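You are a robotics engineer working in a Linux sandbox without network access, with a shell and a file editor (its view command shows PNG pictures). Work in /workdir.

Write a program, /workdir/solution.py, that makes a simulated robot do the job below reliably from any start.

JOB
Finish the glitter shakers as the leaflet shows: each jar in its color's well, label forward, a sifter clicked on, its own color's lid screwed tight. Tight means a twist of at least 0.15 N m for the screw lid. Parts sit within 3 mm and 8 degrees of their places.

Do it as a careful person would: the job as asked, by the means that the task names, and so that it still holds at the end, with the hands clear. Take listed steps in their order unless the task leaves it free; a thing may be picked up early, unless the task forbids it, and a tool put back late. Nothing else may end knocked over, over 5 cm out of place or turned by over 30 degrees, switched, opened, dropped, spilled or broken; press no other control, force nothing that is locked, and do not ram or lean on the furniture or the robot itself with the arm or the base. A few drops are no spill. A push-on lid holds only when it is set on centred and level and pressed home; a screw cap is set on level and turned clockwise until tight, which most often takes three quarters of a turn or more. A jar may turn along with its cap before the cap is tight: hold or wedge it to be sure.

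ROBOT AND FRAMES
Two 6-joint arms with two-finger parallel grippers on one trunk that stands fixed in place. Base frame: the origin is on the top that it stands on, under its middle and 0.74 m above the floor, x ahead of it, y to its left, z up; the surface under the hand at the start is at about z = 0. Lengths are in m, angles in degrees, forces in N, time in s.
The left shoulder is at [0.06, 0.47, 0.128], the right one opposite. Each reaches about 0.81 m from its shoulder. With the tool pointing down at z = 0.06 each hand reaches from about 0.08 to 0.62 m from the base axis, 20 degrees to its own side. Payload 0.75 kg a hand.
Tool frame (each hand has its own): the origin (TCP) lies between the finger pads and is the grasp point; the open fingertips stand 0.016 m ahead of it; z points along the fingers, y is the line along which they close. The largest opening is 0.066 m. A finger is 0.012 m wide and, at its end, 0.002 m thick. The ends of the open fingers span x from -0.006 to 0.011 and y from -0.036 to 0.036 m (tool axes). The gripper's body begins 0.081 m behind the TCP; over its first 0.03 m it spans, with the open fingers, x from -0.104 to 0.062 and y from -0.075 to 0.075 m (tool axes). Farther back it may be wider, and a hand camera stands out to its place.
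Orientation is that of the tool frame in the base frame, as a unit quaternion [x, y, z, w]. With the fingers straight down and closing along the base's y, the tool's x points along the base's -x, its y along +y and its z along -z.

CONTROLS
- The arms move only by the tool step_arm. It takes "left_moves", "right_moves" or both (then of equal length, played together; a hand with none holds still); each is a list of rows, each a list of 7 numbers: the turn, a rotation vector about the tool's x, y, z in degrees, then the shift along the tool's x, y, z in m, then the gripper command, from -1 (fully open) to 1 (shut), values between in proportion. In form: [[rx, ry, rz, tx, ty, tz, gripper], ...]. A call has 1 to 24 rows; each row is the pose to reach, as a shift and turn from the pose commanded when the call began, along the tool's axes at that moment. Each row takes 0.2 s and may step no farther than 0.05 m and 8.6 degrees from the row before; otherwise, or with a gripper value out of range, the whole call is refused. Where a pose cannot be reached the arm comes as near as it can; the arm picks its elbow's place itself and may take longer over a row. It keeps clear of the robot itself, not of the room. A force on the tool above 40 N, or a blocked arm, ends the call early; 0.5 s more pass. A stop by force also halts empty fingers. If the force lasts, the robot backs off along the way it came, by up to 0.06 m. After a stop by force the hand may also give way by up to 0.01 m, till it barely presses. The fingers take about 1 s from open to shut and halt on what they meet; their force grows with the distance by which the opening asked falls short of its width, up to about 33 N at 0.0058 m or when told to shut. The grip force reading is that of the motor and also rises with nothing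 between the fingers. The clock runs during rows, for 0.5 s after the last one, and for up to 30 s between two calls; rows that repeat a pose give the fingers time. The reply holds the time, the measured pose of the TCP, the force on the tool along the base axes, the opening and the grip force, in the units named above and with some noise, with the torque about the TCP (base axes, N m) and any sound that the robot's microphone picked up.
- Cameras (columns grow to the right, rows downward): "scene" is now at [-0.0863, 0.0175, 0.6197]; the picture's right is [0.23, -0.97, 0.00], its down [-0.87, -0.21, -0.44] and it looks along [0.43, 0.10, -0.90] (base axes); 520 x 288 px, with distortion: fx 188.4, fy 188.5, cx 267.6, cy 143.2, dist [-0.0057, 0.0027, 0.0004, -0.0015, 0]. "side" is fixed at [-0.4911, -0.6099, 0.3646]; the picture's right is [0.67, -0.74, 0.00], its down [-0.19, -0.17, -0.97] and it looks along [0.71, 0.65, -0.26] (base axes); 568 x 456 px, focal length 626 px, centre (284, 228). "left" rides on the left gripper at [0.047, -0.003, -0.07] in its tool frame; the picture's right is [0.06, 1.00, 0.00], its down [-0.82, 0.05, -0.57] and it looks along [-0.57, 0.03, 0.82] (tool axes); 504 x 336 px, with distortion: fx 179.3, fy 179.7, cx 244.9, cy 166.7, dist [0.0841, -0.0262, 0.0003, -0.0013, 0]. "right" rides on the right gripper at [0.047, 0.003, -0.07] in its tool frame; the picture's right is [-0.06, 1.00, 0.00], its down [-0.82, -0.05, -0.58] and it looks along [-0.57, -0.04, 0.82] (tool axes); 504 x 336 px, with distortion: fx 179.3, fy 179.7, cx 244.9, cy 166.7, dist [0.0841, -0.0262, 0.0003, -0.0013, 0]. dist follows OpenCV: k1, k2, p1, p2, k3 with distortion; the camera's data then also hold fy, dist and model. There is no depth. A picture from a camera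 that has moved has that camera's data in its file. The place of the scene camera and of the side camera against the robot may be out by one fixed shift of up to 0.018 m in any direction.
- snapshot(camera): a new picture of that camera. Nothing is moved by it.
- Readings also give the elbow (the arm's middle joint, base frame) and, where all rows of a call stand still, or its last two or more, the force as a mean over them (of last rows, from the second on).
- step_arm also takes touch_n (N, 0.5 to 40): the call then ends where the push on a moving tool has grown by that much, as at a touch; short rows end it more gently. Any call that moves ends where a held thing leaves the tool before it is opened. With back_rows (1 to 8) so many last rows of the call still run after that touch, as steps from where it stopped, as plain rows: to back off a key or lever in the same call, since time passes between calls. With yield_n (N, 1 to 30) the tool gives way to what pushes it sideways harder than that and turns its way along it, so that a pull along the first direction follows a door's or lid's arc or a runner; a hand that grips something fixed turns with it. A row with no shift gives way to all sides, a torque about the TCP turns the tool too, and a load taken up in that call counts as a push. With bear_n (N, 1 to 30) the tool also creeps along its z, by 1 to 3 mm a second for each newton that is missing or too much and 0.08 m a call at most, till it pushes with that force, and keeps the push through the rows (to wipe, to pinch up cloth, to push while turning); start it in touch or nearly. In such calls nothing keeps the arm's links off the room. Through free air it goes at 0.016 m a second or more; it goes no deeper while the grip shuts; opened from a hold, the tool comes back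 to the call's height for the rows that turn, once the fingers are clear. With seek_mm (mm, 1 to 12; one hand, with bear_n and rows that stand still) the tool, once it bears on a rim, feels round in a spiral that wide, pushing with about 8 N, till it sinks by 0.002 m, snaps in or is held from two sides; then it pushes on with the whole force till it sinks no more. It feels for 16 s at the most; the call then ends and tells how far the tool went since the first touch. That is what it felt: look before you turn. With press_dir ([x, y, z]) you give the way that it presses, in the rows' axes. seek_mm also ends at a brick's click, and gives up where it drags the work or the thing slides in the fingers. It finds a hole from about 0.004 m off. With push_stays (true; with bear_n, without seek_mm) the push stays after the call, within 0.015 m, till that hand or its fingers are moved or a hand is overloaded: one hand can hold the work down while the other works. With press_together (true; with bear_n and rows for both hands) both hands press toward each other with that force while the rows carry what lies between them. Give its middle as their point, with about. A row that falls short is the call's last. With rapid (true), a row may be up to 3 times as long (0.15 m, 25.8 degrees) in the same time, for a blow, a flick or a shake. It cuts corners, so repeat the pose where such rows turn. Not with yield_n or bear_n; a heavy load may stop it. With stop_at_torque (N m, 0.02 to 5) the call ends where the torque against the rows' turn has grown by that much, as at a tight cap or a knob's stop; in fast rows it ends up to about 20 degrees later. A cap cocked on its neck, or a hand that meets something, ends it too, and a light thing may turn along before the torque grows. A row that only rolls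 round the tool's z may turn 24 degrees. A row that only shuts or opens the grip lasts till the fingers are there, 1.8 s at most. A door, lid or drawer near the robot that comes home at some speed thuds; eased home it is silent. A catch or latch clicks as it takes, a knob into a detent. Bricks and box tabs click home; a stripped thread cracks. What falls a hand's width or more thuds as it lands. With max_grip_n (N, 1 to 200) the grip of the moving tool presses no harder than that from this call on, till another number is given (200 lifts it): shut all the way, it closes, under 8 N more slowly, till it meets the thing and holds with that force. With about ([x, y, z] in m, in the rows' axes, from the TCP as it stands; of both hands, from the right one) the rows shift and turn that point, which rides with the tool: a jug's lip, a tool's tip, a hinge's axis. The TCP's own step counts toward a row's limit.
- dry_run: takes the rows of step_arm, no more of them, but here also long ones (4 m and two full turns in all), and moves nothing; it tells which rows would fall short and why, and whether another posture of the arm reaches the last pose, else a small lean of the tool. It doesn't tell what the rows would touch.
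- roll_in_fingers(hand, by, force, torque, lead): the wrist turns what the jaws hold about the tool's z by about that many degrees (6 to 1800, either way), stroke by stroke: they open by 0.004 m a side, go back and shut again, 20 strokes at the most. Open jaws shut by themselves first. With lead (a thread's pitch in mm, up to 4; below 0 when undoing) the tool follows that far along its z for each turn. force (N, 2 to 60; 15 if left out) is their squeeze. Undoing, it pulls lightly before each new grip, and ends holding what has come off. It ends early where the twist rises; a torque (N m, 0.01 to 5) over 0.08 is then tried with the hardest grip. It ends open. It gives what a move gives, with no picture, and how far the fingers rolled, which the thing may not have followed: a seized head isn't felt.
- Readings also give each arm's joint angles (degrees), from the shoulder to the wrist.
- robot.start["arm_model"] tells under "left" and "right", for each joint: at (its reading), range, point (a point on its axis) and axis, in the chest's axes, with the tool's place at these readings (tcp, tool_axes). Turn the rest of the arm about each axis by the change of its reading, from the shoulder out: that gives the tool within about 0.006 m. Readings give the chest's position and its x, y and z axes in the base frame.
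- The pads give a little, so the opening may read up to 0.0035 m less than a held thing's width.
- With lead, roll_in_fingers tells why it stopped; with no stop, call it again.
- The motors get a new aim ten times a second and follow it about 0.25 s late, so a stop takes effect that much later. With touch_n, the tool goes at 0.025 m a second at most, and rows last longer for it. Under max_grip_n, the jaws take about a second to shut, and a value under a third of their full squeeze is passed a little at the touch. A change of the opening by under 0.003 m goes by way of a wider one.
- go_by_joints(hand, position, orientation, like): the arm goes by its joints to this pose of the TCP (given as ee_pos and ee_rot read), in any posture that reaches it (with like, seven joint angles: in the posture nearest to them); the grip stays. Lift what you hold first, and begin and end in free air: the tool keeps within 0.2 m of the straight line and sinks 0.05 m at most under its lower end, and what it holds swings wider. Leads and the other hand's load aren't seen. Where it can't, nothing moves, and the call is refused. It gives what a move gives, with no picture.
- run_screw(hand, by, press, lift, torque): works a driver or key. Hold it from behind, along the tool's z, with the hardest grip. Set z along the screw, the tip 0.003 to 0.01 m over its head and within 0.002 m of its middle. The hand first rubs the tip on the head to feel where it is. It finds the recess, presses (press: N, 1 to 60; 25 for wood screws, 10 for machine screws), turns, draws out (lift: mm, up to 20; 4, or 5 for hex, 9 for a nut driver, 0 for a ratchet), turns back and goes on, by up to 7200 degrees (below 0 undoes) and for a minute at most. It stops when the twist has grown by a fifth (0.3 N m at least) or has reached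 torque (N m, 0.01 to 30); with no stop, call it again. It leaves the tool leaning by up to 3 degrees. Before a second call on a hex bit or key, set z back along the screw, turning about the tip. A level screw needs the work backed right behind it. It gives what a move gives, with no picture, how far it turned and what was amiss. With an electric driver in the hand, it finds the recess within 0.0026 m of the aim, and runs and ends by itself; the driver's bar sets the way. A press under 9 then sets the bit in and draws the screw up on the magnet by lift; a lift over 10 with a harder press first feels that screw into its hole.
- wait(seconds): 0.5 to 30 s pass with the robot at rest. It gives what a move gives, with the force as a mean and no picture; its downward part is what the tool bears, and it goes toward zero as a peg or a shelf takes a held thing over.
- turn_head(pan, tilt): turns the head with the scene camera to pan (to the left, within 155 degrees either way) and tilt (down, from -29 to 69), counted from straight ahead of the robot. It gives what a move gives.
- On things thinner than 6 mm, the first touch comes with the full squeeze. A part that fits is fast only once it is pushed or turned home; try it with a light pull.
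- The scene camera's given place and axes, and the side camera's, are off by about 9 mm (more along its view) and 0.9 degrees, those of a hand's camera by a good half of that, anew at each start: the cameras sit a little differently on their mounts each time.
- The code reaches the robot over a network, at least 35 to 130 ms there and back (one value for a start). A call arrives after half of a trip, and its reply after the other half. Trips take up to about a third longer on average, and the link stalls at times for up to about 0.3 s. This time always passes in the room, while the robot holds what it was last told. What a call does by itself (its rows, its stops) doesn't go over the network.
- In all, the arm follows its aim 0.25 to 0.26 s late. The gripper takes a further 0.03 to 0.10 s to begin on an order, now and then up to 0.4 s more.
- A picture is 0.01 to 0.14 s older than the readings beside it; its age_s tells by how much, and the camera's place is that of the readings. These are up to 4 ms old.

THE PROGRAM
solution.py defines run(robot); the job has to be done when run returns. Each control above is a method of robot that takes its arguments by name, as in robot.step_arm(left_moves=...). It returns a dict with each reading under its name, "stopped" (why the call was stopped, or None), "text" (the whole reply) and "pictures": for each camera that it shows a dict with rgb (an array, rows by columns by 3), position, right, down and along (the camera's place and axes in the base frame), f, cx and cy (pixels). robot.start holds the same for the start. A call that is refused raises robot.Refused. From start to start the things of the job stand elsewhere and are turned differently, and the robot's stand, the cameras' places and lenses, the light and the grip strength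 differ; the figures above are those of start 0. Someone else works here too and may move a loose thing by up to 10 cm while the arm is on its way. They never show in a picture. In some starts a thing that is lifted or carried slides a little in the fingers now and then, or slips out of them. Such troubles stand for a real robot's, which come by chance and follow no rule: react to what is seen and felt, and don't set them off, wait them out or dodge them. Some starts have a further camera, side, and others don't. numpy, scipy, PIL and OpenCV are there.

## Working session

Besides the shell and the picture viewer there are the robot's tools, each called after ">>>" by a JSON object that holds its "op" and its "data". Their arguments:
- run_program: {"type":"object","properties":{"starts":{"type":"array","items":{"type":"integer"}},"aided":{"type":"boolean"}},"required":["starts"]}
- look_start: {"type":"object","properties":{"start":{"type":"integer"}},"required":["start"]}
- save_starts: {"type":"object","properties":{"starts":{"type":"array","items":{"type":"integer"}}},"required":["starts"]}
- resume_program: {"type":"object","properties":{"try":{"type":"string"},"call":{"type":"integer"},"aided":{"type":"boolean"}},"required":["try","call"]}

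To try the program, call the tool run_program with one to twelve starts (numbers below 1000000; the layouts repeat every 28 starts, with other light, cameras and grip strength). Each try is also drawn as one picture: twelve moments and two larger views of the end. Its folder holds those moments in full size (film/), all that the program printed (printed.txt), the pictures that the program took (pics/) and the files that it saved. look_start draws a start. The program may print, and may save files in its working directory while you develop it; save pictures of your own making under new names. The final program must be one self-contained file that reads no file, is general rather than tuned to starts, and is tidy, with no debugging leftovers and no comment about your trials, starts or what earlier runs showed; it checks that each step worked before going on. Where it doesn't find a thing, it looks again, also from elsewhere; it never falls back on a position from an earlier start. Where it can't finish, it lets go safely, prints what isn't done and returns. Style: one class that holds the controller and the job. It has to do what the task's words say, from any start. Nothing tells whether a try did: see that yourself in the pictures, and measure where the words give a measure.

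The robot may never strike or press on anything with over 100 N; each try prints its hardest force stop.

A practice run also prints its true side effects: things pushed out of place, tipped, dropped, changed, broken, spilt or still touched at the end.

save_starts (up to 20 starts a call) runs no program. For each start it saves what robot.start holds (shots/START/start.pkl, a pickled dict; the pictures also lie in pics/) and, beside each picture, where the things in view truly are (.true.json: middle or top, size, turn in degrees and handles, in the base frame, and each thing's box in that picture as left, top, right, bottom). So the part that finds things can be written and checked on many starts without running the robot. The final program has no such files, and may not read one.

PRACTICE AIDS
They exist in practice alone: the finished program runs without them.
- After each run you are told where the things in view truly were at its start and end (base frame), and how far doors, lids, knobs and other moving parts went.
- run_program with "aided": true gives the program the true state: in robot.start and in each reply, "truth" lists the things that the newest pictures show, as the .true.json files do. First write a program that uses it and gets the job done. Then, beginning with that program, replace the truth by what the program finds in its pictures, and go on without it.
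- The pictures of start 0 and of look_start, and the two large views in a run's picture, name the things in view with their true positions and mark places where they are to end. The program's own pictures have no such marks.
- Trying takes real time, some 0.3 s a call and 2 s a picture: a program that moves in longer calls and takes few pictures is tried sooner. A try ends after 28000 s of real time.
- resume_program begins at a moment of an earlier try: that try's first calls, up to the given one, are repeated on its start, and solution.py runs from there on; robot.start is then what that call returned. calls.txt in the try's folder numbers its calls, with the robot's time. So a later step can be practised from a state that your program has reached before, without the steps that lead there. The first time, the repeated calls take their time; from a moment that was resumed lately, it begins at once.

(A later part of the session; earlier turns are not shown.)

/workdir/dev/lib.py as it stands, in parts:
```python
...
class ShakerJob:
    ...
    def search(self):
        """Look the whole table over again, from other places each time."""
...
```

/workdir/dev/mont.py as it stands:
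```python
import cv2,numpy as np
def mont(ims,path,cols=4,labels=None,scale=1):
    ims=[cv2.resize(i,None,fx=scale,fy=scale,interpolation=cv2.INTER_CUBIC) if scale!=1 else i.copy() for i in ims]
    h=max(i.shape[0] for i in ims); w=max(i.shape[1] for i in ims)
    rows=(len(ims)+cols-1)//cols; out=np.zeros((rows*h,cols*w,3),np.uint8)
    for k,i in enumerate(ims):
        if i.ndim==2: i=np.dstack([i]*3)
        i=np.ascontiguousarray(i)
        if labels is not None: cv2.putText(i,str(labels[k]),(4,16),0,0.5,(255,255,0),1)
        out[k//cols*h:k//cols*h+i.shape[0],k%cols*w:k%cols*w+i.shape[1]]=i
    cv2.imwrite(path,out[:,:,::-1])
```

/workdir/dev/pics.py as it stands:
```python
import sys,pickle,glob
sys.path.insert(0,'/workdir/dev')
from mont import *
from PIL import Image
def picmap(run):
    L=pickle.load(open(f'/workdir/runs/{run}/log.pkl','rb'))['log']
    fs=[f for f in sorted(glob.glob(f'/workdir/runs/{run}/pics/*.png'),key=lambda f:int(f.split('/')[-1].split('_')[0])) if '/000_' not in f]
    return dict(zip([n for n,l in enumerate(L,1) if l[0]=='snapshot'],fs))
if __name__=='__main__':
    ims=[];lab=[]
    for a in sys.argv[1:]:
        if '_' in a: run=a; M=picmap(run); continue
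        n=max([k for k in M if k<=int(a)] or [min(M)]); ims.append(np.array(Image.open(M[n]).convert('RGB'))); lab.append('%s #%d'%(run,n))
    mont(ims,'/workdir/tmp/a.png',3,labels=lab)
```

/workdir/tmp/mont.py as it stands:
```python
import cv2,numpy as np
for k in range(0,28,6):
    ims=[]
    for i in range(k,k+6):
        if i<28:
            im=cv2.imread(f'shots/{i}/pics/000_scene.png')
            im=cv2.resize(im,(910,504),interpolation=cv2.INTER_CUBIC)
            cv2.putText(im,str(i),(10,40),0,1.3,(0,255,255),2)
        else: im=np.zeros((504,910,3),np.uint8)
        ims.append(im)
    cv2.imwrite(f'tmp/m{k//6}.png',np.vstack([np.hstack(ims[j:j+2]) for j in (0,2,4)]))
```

>>> {"op": "run_program", "data": {"starts": [147,148,152,153,156,157,159,161,164,165,166,167], "aided": true}}

```text
start 147: the program ran to its end; ended at 1479 s after 1099 calls; force stops 0; side effects: none; picture: runs/014_start147/film.png
truly, at the start (base frame, m): shaker caddy middle [0.232, 0.064, 0.019], turned -86.0 degrees; glitter jar middle [0.343, 0.415, 0.048], turned -92.0 degrees; glitter jar middle [0.269, 0.352, 0.048], turned 87.0 degrees; glitter jar middle [0.324, 0.178, 0.044], turned 94.0 degrees; glitter jar middle [0.141, 0.358, 0.044], turned -81.0 degrees; sifter middle [0.099, -0.331, 0.005], turned 65.0 degrees; screw lid middle [0.018, -0.21, 0.011], turned -59.0 degrees; sifter middle [0.2, -0.356, 0.005], turned -39.0 degrees; screw lid middle [0.473, -0.274, 0.011], turned 55.0 degrees; sifter middle [0.148, -0.228, 0.009], turned 101.0 degrees; screw lid middle [0.092, -0.087, 0.011], turned 119.0 degrees; sifter middle [0.356, -0.004, 0.005], turned 96.0 degrees; screw lid middle [0.303, -0.31, 0.015], turned -45.0 degrees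; teal t-shirt middle [0.343, -0.471, 0.032], its own corners (two of the hem, then the upper outer ends) [[0.264, -0.475, 0.001], [0.336, -0.467, 0.001], [0.392, -0.569, 0.001], [0.288, -0.394, 0.001]], the middle of its top edge [0.427, -0.493, 0.005], 20% lying open; shaker leaflet middle [0.526, 0.091, 0.133], turned -91.0 degrees; lid tray middle [0.265, -0.235, 0.005], turned -90.0 degrees
truly, at the end (base frame, m): shaker caddy middle [0.232, 0.063, 0.019], turned -86.0 degrees; glitter jar middle [0.225, 0.171, 0.054], turned -89.0 degrees; glitter jar middle [0.23, 0.099, 0.054], turned -90.0 degrees; glitter jar middle [0.235, 0.027, 0.054], turned -89.0 degrees; glitter jar middle [0.24, -0.045, 0.054], turned -89.0 degrees; sifter middle [0.225, 0.171, 0.094], turned 134.0 degrees; screw lid middle [0.225, 0.171, 0.091], turned 72.0 degrees; sifter middle [0.23, 0.099, 0.094], turned -55.0 degrees; screw lid middle [0.23, 0.099, 0.091], turned -98.0 degrees; sifter middle [0.24, -0.045, 0.094], turned 159.0 degrees; screw lid middle [0.235, 0.027, 0.091], turned -68.0 degrees; screw lid middle [0.24, -0.045, 0.091], turned 117.0 degrees; purple sock middle [0.183, -0.79, 0.004], its own corners (two of the hem, then the upper outer ends) [[0.282, -0.683, 0.005], [0.128, -0.752, 0.005], [0.118, -0.927, 0.006], [0.175, -0.927, 0.007]], the middle of its top edge [0.201, -0.767, 0.001], 100% lying open; purple sock middle [-0.037, -0.79, 0.004], its own corners (two of the hem, then the upper outer ends) [[0.062, -0.683, 0.005], [-0.092, -0.752, 0.005], [-0.102, -0.927, 0.006], [-0.045, -0.927, 0.007]], the middle of its top edge [-0.019, -0.767, 0.001], 100% lying open; teal t-shirt middle [0.343, -0.471, 0.032], its own corners (two of the hem, then the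 upper outer ends) [[0.264, -0.475, 0.001], [0.336, -0.467, 0.001], [0.392, -0.569, 0.001], [0.288, -0.394, 0.001]], the middle of its top edge [0.427, -0.493, 0.005], 20% lying open
12 home; #300 the fingers met something on their way down to the jar; #327 the fingers met something on their way down to the jar

start 148: the program ran to its end; ended at 1487 s after 1184 calls; force stops 0; side effects: none; picture: runs/014_start148/film.png
truly, at the start (base frame, m): shaker caddy middle [0.33, 0.05, 0.019], turned -90.0 degrees; glitter jar middle [0.335, 0.501, 0.044], turned 82.0 degrees; glitter jar middle [0.474, 0.163, 0.044], turned 155.0 degrees; glitter jar middle [0.374, 0.307, 0.048], turned -37.0 degrees; glitter jar middle [0.193, 0.278, 0.044], turned 34.0 degrees; sifter middle [0.473, -0.055, 0.005], turned 171.0 degrees; screw lid middle [0.088, -0.275, 0.011], turned 51.0 degrees; sifter middle [0.168, -0.027, 0.005], turned -97.0 degrees; screw lid middle [0.286, -0.305, 0.015], turned 15.0 degrees; sifter middle [0.638, -0.208, 0.005], turned 74.0 degrees; screw lid middle [0.392, -0.214, 0.015], turned 13.0 degrees; sifter middle [0.414, -0.096, 0.005], turned -101.0 degrees; screw lid middle [0.256, -0.201, 0.015], turned 7.0 degrees; lid tray middle [0.365, -0.235, 0.005], turned -90.0 degrees; jar tray middle [0.36, 0.335, 0.005], turned -90.0 degrees; shaker leaflet middle [0.627, 0.061, 0.133], turned -90.0 degrees
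truly, at the end (base frame, m): shaker caddy middle [0.331, 0.051, 0.019], turned -90.0 degrees; glitter jar middle [0.331, 0.159, 0.054], turned -94.0 degrees; glitter jar middle [0.331, 0.087, 0.054], turned -94.0 degrees; glitter jar middle [0.331, 0.015, 0.054], turned -93.0 degrees; glitter jar middle [0.331, -0.057, 0.054], turned -92.0 degrees; sifter middle [0.331, 0.159, 0.094], turned 179.0 degrees; screw lid middle [0.331, 0.159, 0.091], turned 174.0 degrees; sifter middle [0.331, -0.057, 0.094], turned -113.0 degrees; screw lid middle [0.331, 0.087, 0.091], turned -124.0 degrees; sifter middle [0.331, 0.087, 0.094], turned -124.0 degrees; screw lid middle [0.331, 0.015, 0.091], turned -50.0 degrees; sifter middle [0.331, 0.015, 0.094], turned 91.0 degrees; screw lid middle [0.331, -0.057, 0.091], turned -130.0 degrees; purple sock middle [0.063, -0.79, 0.004], its own corners (two of the hem, then the upper outer ends) [[0.162, -0.683, 0.005], [0.009, -0.752, 0.005], [-0.002, -0.927, 0.006], [0.055, -0.927, 0.007]], the middle of its top edge [0.081, -0.767, 0.001], 100% lying open; purple sock middle [0.283, -0.79, 0.004], its own corners (two of the hem, then the upper outer ends) [[0.382, -0.682, 0.005], [0.229, -0.752, 0.005], [0.218, -0.927, 0.006], [0.275, -0.927, 0.007]], the middle of its top edge [0.301, -0.767, 0.001], 100% lying open; teal t-shirt middle [0.443, -0.47, 0.032], its own corners (two of the hem, then the upper outer ends) [[0.364, -0.475, 0.001], [0.436, -0.466, 0.001], [0.493, -0.569, 0.001], [0.388, -0.394, 0.001]], the middle of its top edge [0.527, -0.493, 0.005], 20% lying open
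12 home; #510 something is in the way of the sifter

start 152: the program ran to its end; ended at 1376 s after 1057 calls; force stops 0; side effects: none; picture: runs/014_start152/film.png
truly, at the start (base frame, m): shaker caddy middle [0.346, 0.1, 0.019], turned 104.0 degrees; glitter jar middle [0.255, 0.353, 0.048], turned -41.0 degrees; glitter jar middle [0.104, 0.094, 0.044], turned -124.0 degrees; glitter jar middle [0.291, 0.45, 0.048], turned -164.0 degrees; glitter jar middle [0.509, 0.372, 0.044], turned 30.0 degrees; sifter middle [0.091, -0.28, 0.005], turned 106.0 degrees; screw lid middle [0.22, -0.22, 0.015], turned 178.0 degrees; sifter middle [0.354, -0.172, 0.009], turned -152.0 degrees; screw lid middle [0.196, -0.124, 0.015], turned -47.0 degrees; sifter middle [0.112, -0.006, 0.005], turned -100.0 degrees; screw lid middle [0.081, -0.21, 0.011], turned 152.0 degrees; sifter middle [0.194, -0.013, 0.005], turned 39.0 degrees; screw lid middle [0.561, -0.189, 0.011], turned -53.0 degrees; lid tray middle [0.315, -0.185, 0.005], turned -90.0 degrees; shaker leaflet middle [0.57, 0.1, 0.133], turned -90.0 degrees; jar tray middle [0.31, 0.385, 0.005], turned -90.0 degrees
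truly, at the end (base frame, m): shaker caddy middle [0.344, 0.1, 0.019], turned 103.0 degrees; glitter jar middle [0.369, -0.005, 0.054], turned 100.0 degrees; glitter jar middle [0.352, 0.065, 0.054], turned 100.0 degrees; glitter jar middle [0.336, 0.135, 0.054], turned 100.0 degrees; glitter jar middle [0.319, 0.205, 0.054], turned 101.0 degrees; sifter middle [0.352, 0.065, 0.094], turned 118.0 degrees; screw lid middle [0.369, -0.005, 0.091], turned -110.0 degrees; sifter middle [0.369, -0.005, 0.094], turned 115.0 degrees; screw lid middle [0.352, 0.065, 0.091], turned -156.0 degrees; sifter middle [0.319, 0.205, 0.094], turned -93.0 degrees; screw lid middle [0.336, 0.135, 0.091], turned 40.0 degrees; sifter middle [0.336, 0.135, 0.094], turned 64.0 degrees; screw lid middle [0.319, 0.205, 0.091], turned -69.0 degrees; purple sock middle [0.233, -0.74, 0.004], its own corners (two of the hem, then the upper outer ends) [[0.332, -0.633, 0.005], [0.178, -0.702, 0.005], [0.168, -0.877, 0.006], [0.225, -0.877, 0.007]], the middle of its top edge [0.251, -0.717, 0.001], 100% lying open; purple sock middle [0.013, -0.74, 0.004], its own corners (two of the hem, then the upper outer ends) [[0.112, -0.633, 0.005], [-0.042, -0.702, 0.005], [-0.052, -0.877, 0.006], [0.005, -0.877, 0.007]], the middle of its top edge [0.031, -0.717, 0.001], 100% lying open
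12 home; #465 the fingers didn't get a good hold of the sifter

start 153: the program ran to its end; ended at 1424 s after 1031 calls; force stops 0; side effects: none; picture: runs/014_start153/film.png
truly, at the start (base frame, m): shaker caddy middle [0.193, 0.127, 0.019], turned -3.0 degrees; glitter jar middle [0.408, 0.362, 0.044], turned -1.0 degrees; glitter jar middle [0.147, 0.231, 0.044], turned 25.0 degrees; glitter jar middle [0.164, -0.027, 0.044], turned 141.0 degrees; glitter jar middle [0.302, 0.343, 0.048], turned -157.0 degrees; sifter middle [0.583, -0.218, 0.005], turned 83.0 degrees; screw lid middle [0.177, -0.386, 0.011], turned -124.0 degrees; sifter middle [0.307, -0.189, 0.009], turned -3.0 degrees; screw lid middle [0.314, 0.018, 0.011], turned -176.0 degrees; sifter middle [0.241, 0.021, 0.005], turned -88.0 degrees; screw lid middle [-0.017, -0.226, 0.011], turned -59.0 degrees; sifter middle [0.035, -0.32, 0.005], turned 21.0 degrees; screw lid middle [0.159, -0.184, 0.015], turned -160.0 degrees; shaker leaflet middle [0.52, 0.05, 0.133], turned -90.0 degrees; teal t-shirt middle [0.343, -0.471, 0.032], its own corners (two of the hem, then the upper outer ends) [[0.264, -0.475, 0.001], [0.336, -0.467, 0.001], [0.392, -0.569, 0.001], [0.288, -0.394, 0.001]], the middle of its top edge [0.427, -0.493, 0.005], 20% lying open; lid tray middle [0.265, -0.235, 0.005], turned -90.0 degrees
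truly, at the end (base frame, m): shaker caddy middle [0.193, 0.126, 0.019], turned -3.0 degrees; glitter jar middle [0.085, 0.131, 0.054], turned -7.0 degrees; glitter jar middle [0.157, 0.128, 0.054], turned -3.0 degrees; glitter jar middle [0.229, 0.124, 0.054], turned -6.0 degrees; glitter jar middle [0.301, 0.121, 0.054], turned -7.0 degrees; sifter middle [0.085, 0.131, 0.094], turned -130.0 degrees; screw lid middle [0.085, 0.131, 0.091], turned 105.0 degrees; sifter middle [0.229, 0.124, 0.094], turned 8.0 degrees; screw lid middle [0.157, 0.128, 0.091], turned -2.0 degrees; sifter middle [0.157, 0.128, 0.094], turned -99.0 degrees; screw lid middle [0.229, 0.124, 0.091], turned 92.0 degrees; sifter middle [0.301, 0.121, 0.094], turned -24.0 degrees; screw lid middle [0.301, 0.121, 0.091], turned 56.0 degrees; purple sock middle [0.183, -0.79, 0.004], its own corners (two of the hem, then the upper outer ends) [[0.282, -0.683, 0.005], [0.128, -0.752, 0.005], [0.118, -0.927, 0.006], [0.175, -0.927, 0.007]], the middle of its top edge [0.201, -0.767, 0.001], 100% lying open; purple sock middle [-0.037, -0.79, 0.004], its own corners (two of the hem, then the upper outer ends) [[0.062, -0.683, 0.005], [-0.092, -0.752, 0.005], [-0.102, -0.927, 0.006], [-0.045, -0.927, 0.007]], the middle of its top edge [-0.019, -0.767, 0.001], 100% lying open; teal t-shirt middle [0.343, -0.471, 0.032], its own corners (two of the hem, then the upper outer ends) [[0.264, -0.475, 0.001], [0.336, -0.467, 0.001], [0.392, -0.569, 0.001], [0.288, -0.394, 0.001]], the middle of its top edge [0.427, -0.493, 0.005], 20% lying open
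12 home;

start 156: the program ran to its end; ended at 1337 s after 1018 calls; force stops 0; side effects: none; picture: runs/014_start156/film.png
truly, at the start (base frame, m): shaker caddy middle [0.28, 0.1, 0.019], turned -90.0 degrees; glitter jar middle [0.356, 0.504, 0.044], turned 13.0 degrees; glitter jar middle [0.394, 0.432, 0.048], turned -16.0 degrees; glitter jar middle [0.182, 0.192, 0.044], turned -39.0 degrees; glitter jar middle [0.101, 0.149, 0.044], turned 146.0 degrees; sifter middle [0.08, -0.298, 0.005], turned 99.0 degrees; screw lid middle [0.213, -0.137, 0.015], turned -120.0 degrees; sifter middle [0.004, -0.079, 0.005], turned 97.0 degrees; screw lid middle [0.389, -0.03, 0.011], turned -58.0 degrees; sifter middle [0.307, -0.128, 0.009], turned -147.0 degrees; screw lid middle [0.155, -0.054, 0.011], turned -100.0 degrees; sifter middle [0.162, -0.341, 0.005], turned -90.0 degrees; screw lid middle [0.485, -0.152, 0.011], turned 4.0 degrees; lid tray middle [0.315, -0.185, 0.005], turned -90.0 degrees; shaker leaflet middle [0.57, 0.1, 0.133], turned -90.0 degrees; jar tray middle [0.336, 0.377, 0.005], turned -97.0 degrees
truly, at the end (base frame, m): shaker caddy middle [0.281, 0.1, 0.019], turned -90.0 degrees; glitter jar middle [0.281, 0.207, 0.054], turned -91.0 degrees; glitter jar middle [0.281, 0.135, 0.054], turned -91.0 degrees; glitter jar middle [0.28, 0.064, 0.054], turned -93.0 degrees; glitter jar middle [0.28, -0.008, 0.054], turned -94.0 degrees; sifter middle [0.281, 0.207, 0.094], turned 160.0 degrees; screw lid middle [0.281, 0.207, 0.091], turned 133.0 degrees; sifter middle [0.281, 0.135, 0.094], turned -25.0 degrees; screw lid middle [0.281, 0.135, 0.091], turned 166.0 degrees; sifter middle [0.28, -0.008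, 0.094], turned -136.0 degrees; screw lid middle [0.28, 0.064, 0.091], turned 102.0 degrees; sifter middle [0.28, 0.064, 0.094], turned -85.0 degrees; screw lid middle [0.28, -0.008, 0.091], turned 52.0 degrees; purple sock middle [0.233, -0.74, 0.004], its own corners (two of the hem, then the upper outer ends) [[0.332, -0.633, 0.005], [0.178, -0.702, 0.005], [0.168, -0.877, 0.006], [0.225, -0.877, 0.007]], the middle of its top edge [0.251, -0.717, 0.001], 100% lying open; purple sock middle [0.013, -0.74, 0.004], its own corners (two of the hem, then the upper outer ends) [[0.112, -0.633, 0.005], [-0.042, -0.702, 0.005], [-0.052, -0.877, 0.006], [0.005, -0.877, 0.007]], the middle of its top edge [0.031, -0.717, 0.001], 100% lying open
12 home;

start 157: the program ran to its end; ended at 1323 s after 1004 calls; force stops 0; side effects: none; picture: runs/014_start157/film.png
truly, at the start (base frame, m): shaker caddy middle [0.306, -0.047, 0.019], turned -92.0 degrees; glitter jar middle [0.299, 0.202, 0.048], turned -73.0 degrees; glitter jar middle [0.222, 0.153, 0.044], turned 2.0 degrees; glitter jar middle [0.207, 0.059, 0.044], turned -127.0 degrees; glitter jar middle [0.397, 0.081, 0.044], turned 103.0 degrees; sifter middle [0.078, -0.221, 0.005], turned -136.0 degrees; screw lid middle [0.414, -0.039, 0.011], turned 146.0 degrees; sifter middle [0.183, -0.459, 0.005], turned 179.0 degrees; screw lid middle [0.39, -0.4, 0.015], turned -73.0 degrees; sifter middle [0.15, -0.113, 0.005], turned 29.0 degrees; screw lid middle [0.315, -0.312, 0.015], turned 172.0 degrees; sifter middle [0.399, -0.332, 0.009], turned 167.0 degrees; screw lid middle [0.471, -0.126, 0.011], turned 110.0 degrees; lid tray middle [0.365, -0.335, 0.005], turned -90.0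 degrees; jar tray middle [0.36, 0.235, 0.005], turned -90.0 degrees; shaker leaflet middle [0.623, -0.059, 0.133], turned -90.0 degrees
truly, at the end (base frame, m): shaker caddy middle [0.306, -0.047, 0.019], turned -92.0 degrees; glitter jar middle [0.31, 0.062, 0.054], turned -93.0 degrees; glitter jar middle [0.307, -0.011, 0.054], turned -94.0 degrees; glitter jar middle [0.306, -0.083, 0.054], turned -94.0 degrees; glitter jar middle [0.303, -0.155, 0.054], turned -96.0 degrees; sifter middle [0.303, -0.155, 0.094], turned -174.0 degrees; screw lid middle [0.31, 0.062, 0.091], turned 6.0 degrees; sifter middle [0.31, 0.062, 0.094], turned -104.0 degrees; screw lid middle [0.307, -0.011, 0.091], turned 106.0 degrees; sifter middle [0.307, -0.011, 0.094], turned 27.0 degrees; screw lid middle [0.306, -0.083, 0.091], turned 12.0 degrees; sifter middle [0.306, -0.083, 0.094], turned -167.0 degrees; screw lid middle [0.303, -0.155, 0.091], turned -66.0 degrees; purple sock middle [0.063, -0.89, 0.004], its own corners (two of the hem, then the upper outer ends) [[0.162, -0.783, 0.005], [0.008, -0.852, 0.005], [-0.002, -1.027, 0.006], [0.055, -1.027, 0.007]], the middle of its top edge [0.081, -0.867, 0.001], 100% lying open; purple sock middle [0.283, -0.89, 0.004], its own corners (two of the hem, then the upper outer ends) [[0.382, -0.783, 0.005], [0.228, -0.852, 0.005], [0.218, -1.027, 0.006], [0.275, -1.027, 0.007]], the middle of its top edge [0.301, -0.867, 0.001], 100% lying open; teal t-shirt middle [0.443, -0.571, 0.032], its own corners (two of the hem, then the upper outer ends) [[0.364, -0.575, 0.001], [0.436, -0.567, 0.001], [0.492, -0.669, 0.001], [0.388, -0.494, 0.001]], the middle of its top edge [0.527, -0.593, 0.005], 20% lying open
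12 home;

start 159: the program ran to its end; ended at 1255 s after 983 calls; force stops 0; side effects: none; picture: runs/014_start159/film.png
truly, at the start (base frame, m): shaker caddy middle [0.23, 0.05, 0.019], turned -90.0 degrees; glitter jar middle [0.472, 0.335, 0.044], turned -98.0 degrees; glitter jar middle [0.025, 0.258, 0.044], turned -125.0 degrees; glitter jar middle [0.364, 0.096, 0.044], turned 117.0 degrees; glitter jar middle [0.052, 0.169, 0.044], turned -88.0 degrees; sifter middle [0.099, -0.113, 0.005], turned -151.0 degrees; screw lid middle [0.022, -0.143, 0.011], turned 161.0 degrees; sifter middle [0.206, -0.259, 0.009], turned -102.0 degrees; screw lid middle [0.333, -0.049, 0.011], turned 177.0 degrees; sifter middle [0.318, -0.291, 0.009], turned 179.0 degrees; screw lid middle [0.066, 0.078, 0.011], turned -11.0 degrees; sifter middle [0.386, -0.313, 0.009], turned -62.0 degrees; screw lid middle [0.146, -0.044, 0.011], turned -100.0 degrees; shaker leaflet middle [0.524, 0.055, 0.133], turned -91.0 degrees; lid tray middle [0.265, -0.235, 0.005], turned -90.0 degrees; jar tray middle [0.26, 0.335, 0.005], turned -90.0 degrees
truly, at the end (base frame, m): shaker caddy middle [0.23, 0.05, 0.019], turned -90.0 degrees; glitter jar middle [0.23, 0.157, 0.054], turned -92.0 degrees; glitter jar middle [0.23, 0.086, 0.054], turned -93.0 degrees; glitter jar middle [0.23, 0.014, 0.054], turned -93.0 degrees; glitter jar middle [0.23, -0.058, 0.054], turned -93.0 degrees; screw lid middle [0.23, 0.157, 0.091], turned -30.0 degrees; sifter middle [0.23, -0.058, 0.094], turned -90.0 degrees; screw lid middle [0.23, 0.086, 0.091], turned -22.0 degrees; sifter middle [0.23, 0.014, 0.094], turned -141.0 degrees; screw lid middle [0.23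, 0.014, 0.091], turned -171.0 degrees; sifter middle [0.23, 0.157, 0.094], turned -13.0 degrees; screw lid middle [0.23, -0.058, 0.091], turned -48.0 degrees; purple sock middle [0.183, -0.79, 0.004], its own corners (two of the hem, then the upper outer ends) [[0.282, -0.682, 0.005], [0.129, -0.752, 0.005], [0.118, -0.927, 0.006], [0.175, -0.927, 0.007]], the middle of its top edge [0.201, -0.767, 0.001], 100% lying open; purple sock middle [-0.037, -0.79, 0.004], its own corners (two of the hem, then the upper outer ends) [[0.062, -0.683, 0.005], [-0.091, -0.752, 0.005], [-0.102, -0.927, 0.006], [-0.045, -0.927, 0.007]], the middle of its top edge [-0.019, -0.767, 0.001], 100% lying open; teal t-shirt middle [0.343, -0.471, 0.032], its own corners (two of the hem, then the upper outer ends) [[0.264, -0.475, 0.001], [0.336, -0.467, 0.001], [0.393, -0.569, 0.001], [0.288, -0.394, 0.001]], the middle of its top edge [0.427, -0.493, 0.005], 20% lying open
12 home; #367 the fingers met something on their way down to the sifter

start 161: the program ran to its end; ended at 516 s after 365 calls; force stops 0; side effects: glitter jar white is still touched; picture: runs/014_start161/film.png
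truly, at the start (base frame, m): shaker caddy middle [0.2, 0.109, 0.019], turned 177.0 degrees; glitter jar middle [0.199, 0.248, 0.044], turned 119.0 degrees; glitter jar middle [0.397, 0.364, 0.044], turned 157.0 degrees; glitter jar middle [0.187, 0.567, 0.044], turned 47.0 degrees; glitter jar middle [0.25, 0.438, 0.048], turned 41.0 degrees; sifter middle [0.19, -0.222, 0.009], turned -1.0 degrees; screw lid middle [0.098, -0.17, 0.011], turned -35.0 degrees; sifter middle [0.288, -0.032, 0.005], turned 98.0 degrees; screw lid middle [0.001, -0.232, 0.011], turned 76.0 degrees; sifter middle [0.461, -0.245, 0.005], turned -52.0 degrees; screw lid middle [0.249, -0.234, 0.015], turned 80.0 degrees; sifter middle [0.357, -0.026, 0.005], turned -103.0 degrees; screw lid middle [0.16, -0.035, 0.011], turned 116.0 degrees; lid tray middle [0.265, -0.185, 0.005], turned -90.0 degrees; shaker leaflet middle [0.52, 0.1, 0.133], turned -90.0 degrees; jar tray middle [0.26, 0.385, 0.005], turned -90.0 degrees
truly, at the end (base frame, m): shaker caddy middle [0.2, 0.109, 0.019], turned 177.0 degrees; glitter jar middle [0.117, 0.225, 0.044], turned 101.0 degrees; glitter jar middle [0.266, 0.104, 0.15], turned 177.0 degrees; glitter jar middle [0.187, 0.567, 0.044], turned 47.0 degrees; glitter jar middle [0.25, 0.438, 0.048], turned 41.0 degrees; sifter middle [0.19, -0.222, 0.009], turned -1.0 degrees; screw lid middle [0.098, -0.17, 0.011], turned -35.0 degrees; sifter middle [0.288, -0.032, 0.005], turned 98.0 degrees; screw lid middle [0.001, -0.232, 0.011], turned 76.0 degrees; sifter middle [0.461, -0.245, 0.005], turned -52.0 degrees; screw lid middle [0.249, -0.234, 0.015], turned 80.0 degrees; sifter middle [0.357, -0.026, 0.005], turned -103.0 degrees; screw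 lid middle [0.16, -0.035, 0.011], turned 116.0 degrees; purple sock middle [0.183, -0.74, 0.004], its own corners (two of the hem, then the upper outer ends) [[0.282, -0.633, 0.005], [0.128, -0.702, 0.005], [0.118, -0.877, 0.006], [0.175, -0.877, 0.007]], the middle of its top edge [0.201, -0.717, 0.001], 100% lying open; shaker leaflet middle [0.52, 0.1, 0.133], turned -90.0 degrees; jar tray middle [0.26, 0.385, 0.005], turned -90.0 degrees
Traceback (most recent call last):
  File "solution.py", line 1873, in work
    self.recover(last)
    ~~~~~~~~~~~~^^^^^^
  File "solution.py", line 1965, in recover
    if len(s.notes) > MOST_TROUBLES: raise SystemError('too many troubles')
                                     ^^^^^^^^^^^^^^^^^^^^^^^^^^^^^^^^^^^^^^
SystemError: too many troubles
0 home; #163 the caddy isn't where it was; #184 the caddy isn't where it was; #203 the caddy isn't where it was; #222 the caddy isn't where it was; #243 the caddy isn't where it was; #307 the caddy isn't where it was; #326 the caddy isn't where it was; #346 the caddy isn't where it was; #365 the caddy isn't where it was

start 164: the program ran to its end; ended at 1359 s after 1034 calls; force stops 0; side effects: none; picture: runs/014_start164/film.png
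truly, at the start (base frame, m): shaker caddy middle [0.33, 0.1, 0.019], turned -90.0 degrees; glitter jar middle [0.461, 0.228, 0.044], turned -152.0 degrees; glitter jar middle [0.157, 0.18, 0.044], turned -82.0 degrees; glitter jar middle [0.242, 0.166, 0.044], turned 160.0 degrees; glitter jar middle [0.425, 0.323, 0.048], turned 127.0 degrees; sifter middle [0.202, 0.067, 0.005], turned -78.0 degrees; screw lid middle [0.481, -0.131, 0.015], turned -154.0 degrees; sifter middle [0.165, -0.262, 0.005], turned -41.0 degrees; screw lid middle [0.342, -0.241, 0.015], turned -85.0 degrees; sifter middle [0.443, -0.019, 0.005], turned -7.0 degrees; screw lid middle [0.11, -0.01, 0.011], turned 1.0 degrees; sifter middle [0.199, -0.09, 0.005], turned 88.0 degrees; screw lid middle [0.421, 0.09, 0.011], turned 47.0 degrees; lid tray middle [0.365, -0.185, 0.005], turned -90.0 degrees; jar tray middle [0.401, 0.377, 0.005], turned -93.0 degrees; shaker leaflet middle [0.62, 0.1, 0.133], turned -90.0 degrees
truly, at the end (base frame, m): shaker caddy middle [0.331, 0.099, 0.019], turned -90.0 degrees; glitter jar middle [0.33, 0.208, 0.054], turned -91.0 degrees; glitter jar middle [0.331, 0.135, 0.054], turned -92.0 degrees; glitter jar middle [0.33, 0.063, 0.054], turned -94.0 degrees; glitter jar middle [0.33, -0.008, 0.054], turned -93.0 degrees; sifter middle [0.33, 0.208, 0.094], turned -56.0 degrees; screw lid middle [0.33, 0.208, 0.091], turned 114.0 degrees; sifter middle [0.33, -0.008, 0.094], turned 10.0 degrees; screw lid middle [0.331, 0.135, 0.091], turned 153.0 degrees; sifter middle [0.331, 0.135, 0.094], turned -163.0 degrees; screw lid middle [0.33, 0.063, 0.091], turned 176.0 degrees; sifter middle [0.33, 0.063, 0.094], turned 55.0 degrees; screw lid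 middle [0.33, -0.008, 0.091], turned 124.0 degrees; purple sock middle [0.063, -0.74, 0.004], its own corners (two of the hem, then the upper outer ends) [[0.162, -0.633, 0.005], [0.009, -0.702, 0.005], [-0.002, -0.877, 0.006], [0.055, -0.877, 0.007]], the middle of its top edge [0.081, -0.717, 0.001], 100% lying open; purple sock middle [0.283, -0.74, 0.004], its own corners (two of the hem, then the upper outer ends) [[0.382, -0.632, 0.005], [0.229, -0.702, 0.005], [0.218, -0.877, 0.006], [0.275, -0.877, 0.007]], the middle of its top edge [0.301, -0.717, 0.001], 100% lying open
12 home;

start 165: the program ran to its end; ended at 1266 s after 971 calls; force stops 0; side effects: none; picture: runs/014_start165/film.png
truly, at the start (base frame, m): shaker caddy middle [0.33, -0.066, 0.019], turned -93.0 degrees; glitter jar middle [0.185, 0.279, 0.044], turned -52.0 degrees; glitter jar middle [0.431, 0.035, 0.044], turned 50.0 degrees; glitter jar middle [0.523, 0.35, 0.044], turned 178.0 degrees; glitter jar middle [0.224, -0.055, 0.044], turned 31.0 degrees; sifter middle [0.352, -0.287, 0.009], turned 72.0 degrees; screw lid middle [0.085, -0.231, 0.011], turned -154.0 degrees; sifter middle [0.463, -0.034, 0.005], turned 7.0 degrees; screw lid middle [0.473, -0.409, 0.015], turned 164.0 degrees; sifter middle [0.151, -0.165, 0.005], turned -10.0 degrees; screw lid middle [0.272, -0.5, 0.011], turned -71.0 degrees; sifter middle [0.125, -0.361, 0.005], turned -60.0 degrees; screw lid middle [0.468, -0.204, 0.011], turned 61.0 degrees; jar tray middle [0.363, 0.225, 0.005], turned -89.0 degrees; shaker leaflet middle [0.623, -0.091, 0.133], turned -90.0 degrees; lid tray middle [0.365, -0.335, 0.005], turned -90.0 degrees
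truly, at the end (base frame, m): shaker caddy middle [0.331, -0.066, 0.019], turned -93.0 degrees; glitter jar middle [0.335, 0.042, 0.054], turned -96.0 degrees; glitter jar middle [0.331, -0.031, 0.054], turned -93.0 degrees; glitter jar middle [0.329, -0.102, 0.054], turned -96.0 degrees; glitter jar middle [0.327, -0.174, 0.054], turned -93.0 degrees; sifter middle [0.329, -0.102, 0.094], turned 99.0 degrees; screw lid middle [0.335, 0.042, 0.091], turned 10.0 degrees; sifter middle [0.331, -0.031, 0.094], turned -126.0 degrees; screw lid middle [0.331, -0.031, 0.091], turned 104.0 degrees; sifter middle [0.327, -0.174, 0.094], turned -38.0 degrees; screw lid middle [0.329, -0.102, 0.091], turned -180.0 degrees; sifter middle [0.335, 0.042, 0.094], turned -20.0 degrees; screw lid middle [0.327, -0.174, 0.091], turned -147.0 degrees; purple sock middle [0.063, -0.89, 0.004], its own corners (two of the hem, then the upper outer ends) [[0.162, -0.783, 0.005], [0.008, -0.852, 0.005], [-0.002, -1.027, 0.006], [0.055, -1.027, 0.007]], the middle of its top edge [0.081, -0.867, 0.001], 100% lying open; purple sock middle [0.283, -0.89, 0.004], its own corners (two of the hem, then the upper outer ends) [[0.382, -0.783, 0.005], [0.228, -0.852, 0.005], [0.218, -1.027, 0.006], [0.275, -1.027, 0.007]], the middle of its top edge [0.301, -0.867, 0.001], 100% lying open; teal t-shirt middle [0.443, -0.571, 0.032], its own corners (two of the hem, then the upper outer ends) [[0.364, -0.575, 0.001], [0.436, -0.567, 0.001], [0.492, -0.669, 0.001], [0.388, -0.494, 0.001]], the middle of its top edge [0.527, -0.593, 0.005], 20% lying open
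12 home;

start 166: the program ran to its end; ended at 1631 s after 1249 calls; force stops 0; side effects: none; picture: runs/014_start166/film.png
truly, at the start (base frame, m): shaker caddy middle [0.331, -0.033, 0.019], turned -88.0 degrees; glitter jar middle [0.465, 0.007, 0.044], turned 38.0 degrees; glitter jar middle [0.432, 0.092, 0.044], turned -54.0 degrees; glitter jar middle [0.45, 0.229, 0.048], turned -3.0 degrees; glitter jar middle [0.096, -0.012, 0.044], turned 9.0 degrees; sifter middle [0.212, 0.043, 0.005], turned -105.0 degrees; screw lid middle [0.336, -0.282, 0.015], turned -56.0 degrees; sifter middle [0.208, -0.519, 0.005], turned 120.0 degrees; screw lid middle [0.059, -0.31, 0.011], turned 174.0 degrees; sifter middle [0.429, -0.155, 0.005], turned 147.0 degrees; screw lid middle [0.312, -0.371, 0.015], turned 111.0 degrees; sifter middle [0.257, -0.288, 0.009], turned 134.0 degrees; screw lid middle [0.089, -0.203, 0.011], turned 125.0 degrees; lid tray middle [0.365, -0.335, 0.005], turned -90.0 degrees; jar tray middle [0.377, 0.256, 0.005], turned -96.0 degrees; shaker leaflet middle [0.62, -0.05, 0.133], turned -90.0 degrees
truly, at the end (base frame, m): shaker caddy middle [0.332, -0.033, 0.019], turned -88.0 degrees; glitter jar middle [0.328, 0.075, 0.054], turned -92.0 degrees; glitter jar middle [0.33, 0.003, 0.054], turned -91.0 degrees; glitter jar middle [0.334, -0.069, 0.054], turned -90.0 degrees; glitter jar middle [0.336, -0.141, 0.054], turned -92.0 degrees; sifter middle [0.328, 0.075, 0.094], turned -101.0 degrees; screw lid middle [0.328, 0.075, 0.091], turned 179.0 degrees; sifter middle [0.33, 0.003, 0.094], turned 71.0 degrees; screw lid middle [0.33, 0.003, 0.091], turned 95.0 degrees; sifter middle [0.336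, -0.141, 0.094], turned 152.0 degrees; screw lid middle [0.334, -0.069, 0.091], turned -25.0 degrees; sifter middle [0.334, -0.069, 0.094], turned 163.0 degrees; screw lid middle [0.336, -0.141, 0.091], turned -99.0 degrees; purple sock middle [0.063, -0.89, 0.004], its own corners (two of the hem, then the upper outer ends) [[0.162, -0.783, 0.005], [0.009, -0.852, 0.005], [-0.002, -1.027, 0.006], [0.055, -1.027, 0.007]], the middle of its top edge [0.081, -0.867, 0.001], 100% lying open; purple sock middle [0.283, -0.89, 0.004], its own corners (two of the hem, then the upper outer ends) [[0.382, -0.782, 0.005], [0.229, -0.852, 0.005], [0.218, -1.027, 0.006], [0.275, -1.027, 0.007]], the middle of its top edge [0.301, -0.867, 0.001], 100% lying open; teal t-shirt middle [0.443, -0.57, 0.032], its own corners (two of the hem, then the upper outer ends) [[0.364, -0.575, 0.001], [0.436, -0.566, 0.001], [0.493, -0.669, 0.001], [0.388, -0.494, 0.001]], the middle of its top edge [0.527, -0.593, 0.005], 20% lying open
12 home; #190 the jar isn't where it was; #547 the fingers met something on their way down to the sifter; #636 the right arm was stopped: stopped (right hand): the arm was blocked (hand on the robot's body); the commanded pose is now the measured one; #689 the fingers met something on their way down to the sifter; #734 the fingers met something on their way down to the sifter; #785 the fingers met somethin

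start 167: the program ran to its end; ended at 1617 s after 1223 calls; force stops 0; side effects: none; picture: runs/014_start167/film.png
truly, at the start (base frame, m): shaker caddy middle [0.318, 0.052, 0.019], turned -89.0 degrees; glitter jar middle [0.11, 0.327, 0.044], turned 46.0 degrees; glitter jar middle [0.201, 0.106, 0.044], turned -121.0 degrees; glitter jar middle [0.325, 0.28, 0.048], turned 34.0 degrees; glitter jar middle [0.479, -0.01, 0.044], turned -80.0 degrees; sifter middle [0.078, -0.241, 0.005], turned 173.0 degrees; screw lid middle [0.345, -0.201, 0.015], turned -88.0 degrees; sifter middle [0.125, -0.043, 0.005], turned 137.0 degrees; screw lid middle [0.457, -0.079, 0.011], turned 110.0 degrees; sifter middle [0.326, -0.312, 0.009], turned -113.0 degrees; screw lid middle [0.259, -0.187, 0.015], turned 31.0 degrees; sifter middle [0.105, -0.163, 0.005], turned -21.0 degrees; screw lid middle [0.654, -0.225, 0.011], turned -4.0 degrees; lid tray middle [0.365, -0.235, 0.005], turned -90.0 degrees; teal t-shirt middle [0.443, -0.47, 0.032], its own corners (two of the hem, then the upper outer ends) [[0.364, -0.475, 0.001], [0.436, -0.466, 0.001], [0.493, -0.569, 0.001], [0.388, -0.394, 0.001]], the middle of its top edge [0.527, -0.493, 0.005], 20% lying open; shaker leaflet middle [0.626, 0.036, 0.133], turned -90.0 degrees
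truly, at the end (base frame, m): shaker caddy middle [0.318, 0.052, 0.019], turned -89.0 degrees; glitter jar middle [0.317, 0.159, 0.054], turned -93.0 degrees; glitter jar middle [0.318, 0.088, 0.054], turned -93.0 degrees; glitter jar middle [0.319, 0.016, 0.054], turned -93.0 degrees; glitter jar middle [0.32, -0.057, 0.054], turned -91.0 degrees; sifter middle [0.32, -0.057, 0.094], turned 142.0 degrees; screw lid middle [0.317, 0.159, 0.091], turned 145.0 degrees; sifter middle [0.317, 0.159, 0.094], turned 167.0 degrees; screw lid middle [0.318, 0.088, 0.091], turned -29.0 degrees; sifter middle [0.318, 0.088, 0.094], turned -117.0 degrees; screw lid middle [0.319, 0.016, 0.091], turned -33.0 degrees; sifter middle [0.319, 0.016, 0.094], turned 49.0 degrees; screw lid middle [0.32, -0.057, 0.091], turned -18.0 degrees; purple sock middle [0.063, -0.79, 0.004], its own corners (two of the hem, then the upper outer ends) [[0.162, -0.683, 0.005], [0.009, -0.752, 0.005], [-0.002, -0.927, 0.006], [0.055, -0.927, 0.007]], the middle of its top edge [0.081, -0.767, 0.001], 100% lying open; purple sock middle [0.283, -0.79, 0.004], its own corners (two of the hem, then the upper outer ends) [[0.382, -0.682, 0.005], [0.229, -0.752, 0.005], [0.218, -0.927, 0.006], [0.275, -0.927, 0.007]], the middle of its top edge [0.301, -0.767, 0.001], 100% lying open
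12 home;
```

```bash
cd /workdir; cut -c1-260 runs/014_start161/out.txt | sed -n 1,50p; grep -h TRUE runs/014_*/out.txt | awk '{print $4,$5}' | sort | uniq -c; python3 - <<'E'
import glob,re,numpy as np
O={}
for f in glob.glob('/workdir/runs/014_*/out.txt'):
    prev=None
    for l in open(f):
        if 'DELIVER' in l: first=True
        m=re.search(r'TRUE (\w+) (\w+) off \[\s*([-\d.]+)\s+([-\d.]+)',l)
        if m and first: O.setdefault(m[1],[]).append((float(m[3]),float(m[4]))); first=False
for k,v in O.items():
    v=np.array(v); print(k,len(v),v.mean(0).round(2),v.std(0).round(2),np.percentile(np.hypot(*v.T),[50,90,100]).round(2))
E
```

```text
#137 178s survey [True, True] cad(202,109) tra(265,-186) tra(265,385) lea(521,97) jargr(193,568) jarpi(203,248) jarpu(255,438) sif(189,-223) lidgr(248,-235) jarwh(402,362) sif(461,-248) sif(358,-28) lidwh(0,-231) sif(289,-33) lidpu(160,-35) lidpi(98,-170) heap
#137 178s TAKE jarpi left for 0 gap 58 h 54.0 pitch 0 [202.76 247.77   0.03]
#142 204s   locate jarpi True 0.69 [ 0.02 -0.07  0.71] z 0.7
#146 208s   lower [21.  1.] off [0.71 0.   1.23] Fz 1.1 
#158 220s   shut True 40.1 gf 32
#159 221s DELIVER 0
#163 225s   load  [-0.61  0.62 -0.14]
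#163 225s   locate cad False None [0. 0. 0.] z 0.0
#163 225s   locate cad False None [0. 0. 0.] z 0.0
Trying again, as the caddy isn't where it was.
#163 225s TROUBLE the caddy isn't where it was
#180 252s   locate cad True 0.97 [ 0.07 -0.11 -0.12] z -0.1
#180 252s   locate tra True 0.93 [-0.45  0.01  0.09] z -0.0
#180 252s   stock 4 jargr(193,568) jarpu(255,438) sif(189,-223) lidgr(248,-235) jarwh(402,362) sif(461,-248) sif(358,-28) lidwh(0,-231) sif(289,-33) lidpu(160,-35) lidpi(98,-170)
#180 252s DELIVER 0
#184 257s   load  [ 0.03 -0.1   0.5 ]
#184 257s   locate cad False None [0. 0. 0.] z -0.1
#184 257s   locate cad False None [0. 0. 0.] z -0.1
Trying again, as the caddy isn't where it was.
#184 257s TROUBLE the caddy isn't where it was
#199 282s   locate cad True 0.97 [-0.12  0.15  0.02] z -0.1
#199 282s   locate tra True 0.87 [0.07 0.   0.  ] z 0.0
#199 282s   stock 4 jargr(193,568) jarpu(255,438) sif(189,-223) lidgr(248,-235) jarwh(402,362) sif(461,-248) sif(358,-28) lidwh(0,-231) sif(289,-33) lidpu(160,-36) lidpi(98,-170)
#199 282s DELIVER 0
#203 287s   load  [-0.01  0.04 -0.02]
#203 287s   locate cad False None [0. 0. 0.] z -0.1
#203 287s   locate cad False None [0. 0. 0.] z -0.1
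Trying again, as the caddy isn't where it was.
#203 287s TROUBLE the caddy isn't where it was
#218 311s   locate cad True 0.97 [-0.01 -0.08 -0.  ] z -0.1
#218 311s   locate tra True 0.94 [-0.54  0.07 -0.  ] z -0.0
#218 311s   stock 4 jargr(193,568) jarpu(255,438) sif(189,-223) lidgr(248,-235) jarwh(402,362) sif(461,-248) sif(358,-28) lidwh(0,-231) sif(288,-33) lidpu(160,-35) lidpi(98,-170)
#218 311s DELIVER 0
#222 316s   load  [-0.02  0.07 -0.01]
#222 316s   locate cad False None [0. 0. 0.] z -0.1
#222 316s   locate cad False None [0. 0. 0.] z -0.1
Trying again, as the caddy isn't where it was.
#222 316s TROUBLE the caddy isn't where it was
#239 343s   locate cad True 0.97 [-0.36 -0.06  0.01] z -0.1
#239 343s   locate tra True 0.94 [0.19 0.01 0.  ] z 0.0
#239 343s   stock 4 jargr(193,568) jarpu(255,438) sif(189,-223) lidgr(248,-235) jarwh(402,362) sif(461,-248) sif(358,-27) lidwh(0,-231) sif(289,-33) lidpu(161,-36) lidpi(98,-170)
#239 343s DELIVER 0
#243 348s   load  [ 0. -0.  0.]
#243 348s   locate cad False None [0. 0. 0.] z -0.1
#243 348s   locate cad False None [0. 0. 0.] z -0.1
Trying again, as the caddy isn't where it was.
#243 348s TROUBLE the caddy isn't where it was
#259 374s   locate cad True 0.97 [ 0.34 -0.18 -0.01] z -0.1
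#259 374s   locate tra True 0.89 [-0.03  0.01 -0.  ] z -0.0
#259 374s   stock 4 jargr(193,568) jarpu(255,438) sif(189,-223) lidgr(248,-235) jarwh(402,362) sif(461,-248) sif(358,-29) lidwh(0,-231) sif(289,-34) lidpu(160,-36) lidpi(98,-170)
     36 jar left
      8 jar right
     29 lid left
     25 lid right
     25 sifter left
     22 sifter right
jar 44 [0.79 0.03] [0.86 0.72] [1.15 2.03 2.28]
sifter 44 [0.13 0.32] [0.92 0.6 ] [1.   1.42 3.  ]
lid 44 [ 0.3  -0.08] [0.62 0.48] [0.   1.41 2.23]
```

```bash
cd /workdir && export OMP_NUM_THREADS=1 && python3 dev/pics.py 014_start161 163 307; sed -n 50,75p runs/014_start161/out.txt | cut -c1-200 | grep -v stock
```

```text
#259 374s DELIVER 0
#259 374s STAND jarpi [120. 225.   0.]
#262 379s   load  [-0.09 -0.34  0.13]
#268 385s   lower [26. 18. 10.  4. -2.] off [-0.36  0.44  0.51] Fz 18.6 
#271 388s TAKE jarwh left for 1 gap 58 h 54.0 pitch 0 [402.   361.91   0.58]
#276 395s   locate jarwh True 0.67 [0.96 0.58 0.35] z 0.9
#290 409s   lower [21.  1.] off [1.12 0.05 1.64] Fz 0.9 
#303 422s   shut True 40.0 gf 33
#304 423s DELIVER 1
#307 427s   load  [ 0.23  0.81 -0.56]
#307 427s   locate cad False None [0. 0. 0.] z -0.1
#307 427s   locate cad False None [0. 0. 0.] z -0.1
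Trying again, as the caddy isn't where it was.
#307 427s TROUBLE the caddy isn't where it was
#323 453s   locate cad True 0.97 [ 0.03 -0.18  0.01] z -0.1
#323 453s   locate tra True 0.90 [ 0.19 -0.02  0.  ] z 0.0
#323 453s DELIVER 1
#326 456s   load  [-0.03 -0.04 -0.  ]
#326 456s   locate cad False None [0. 0. 0.] z -0.1
#326 456s   locate cad False None [0. 0. 0.] z -0.1
Trying again, as the caddy isn't where it was.
#326 456s TROUBLE the caddy isn't where it was
#342 482s   locate cad True 0.97 [ 0.2   0.15 -0.02] z -0.1
#342 482s   locate tra True 0.86 [-0.5 -0.  -0. ] z -0.0
```

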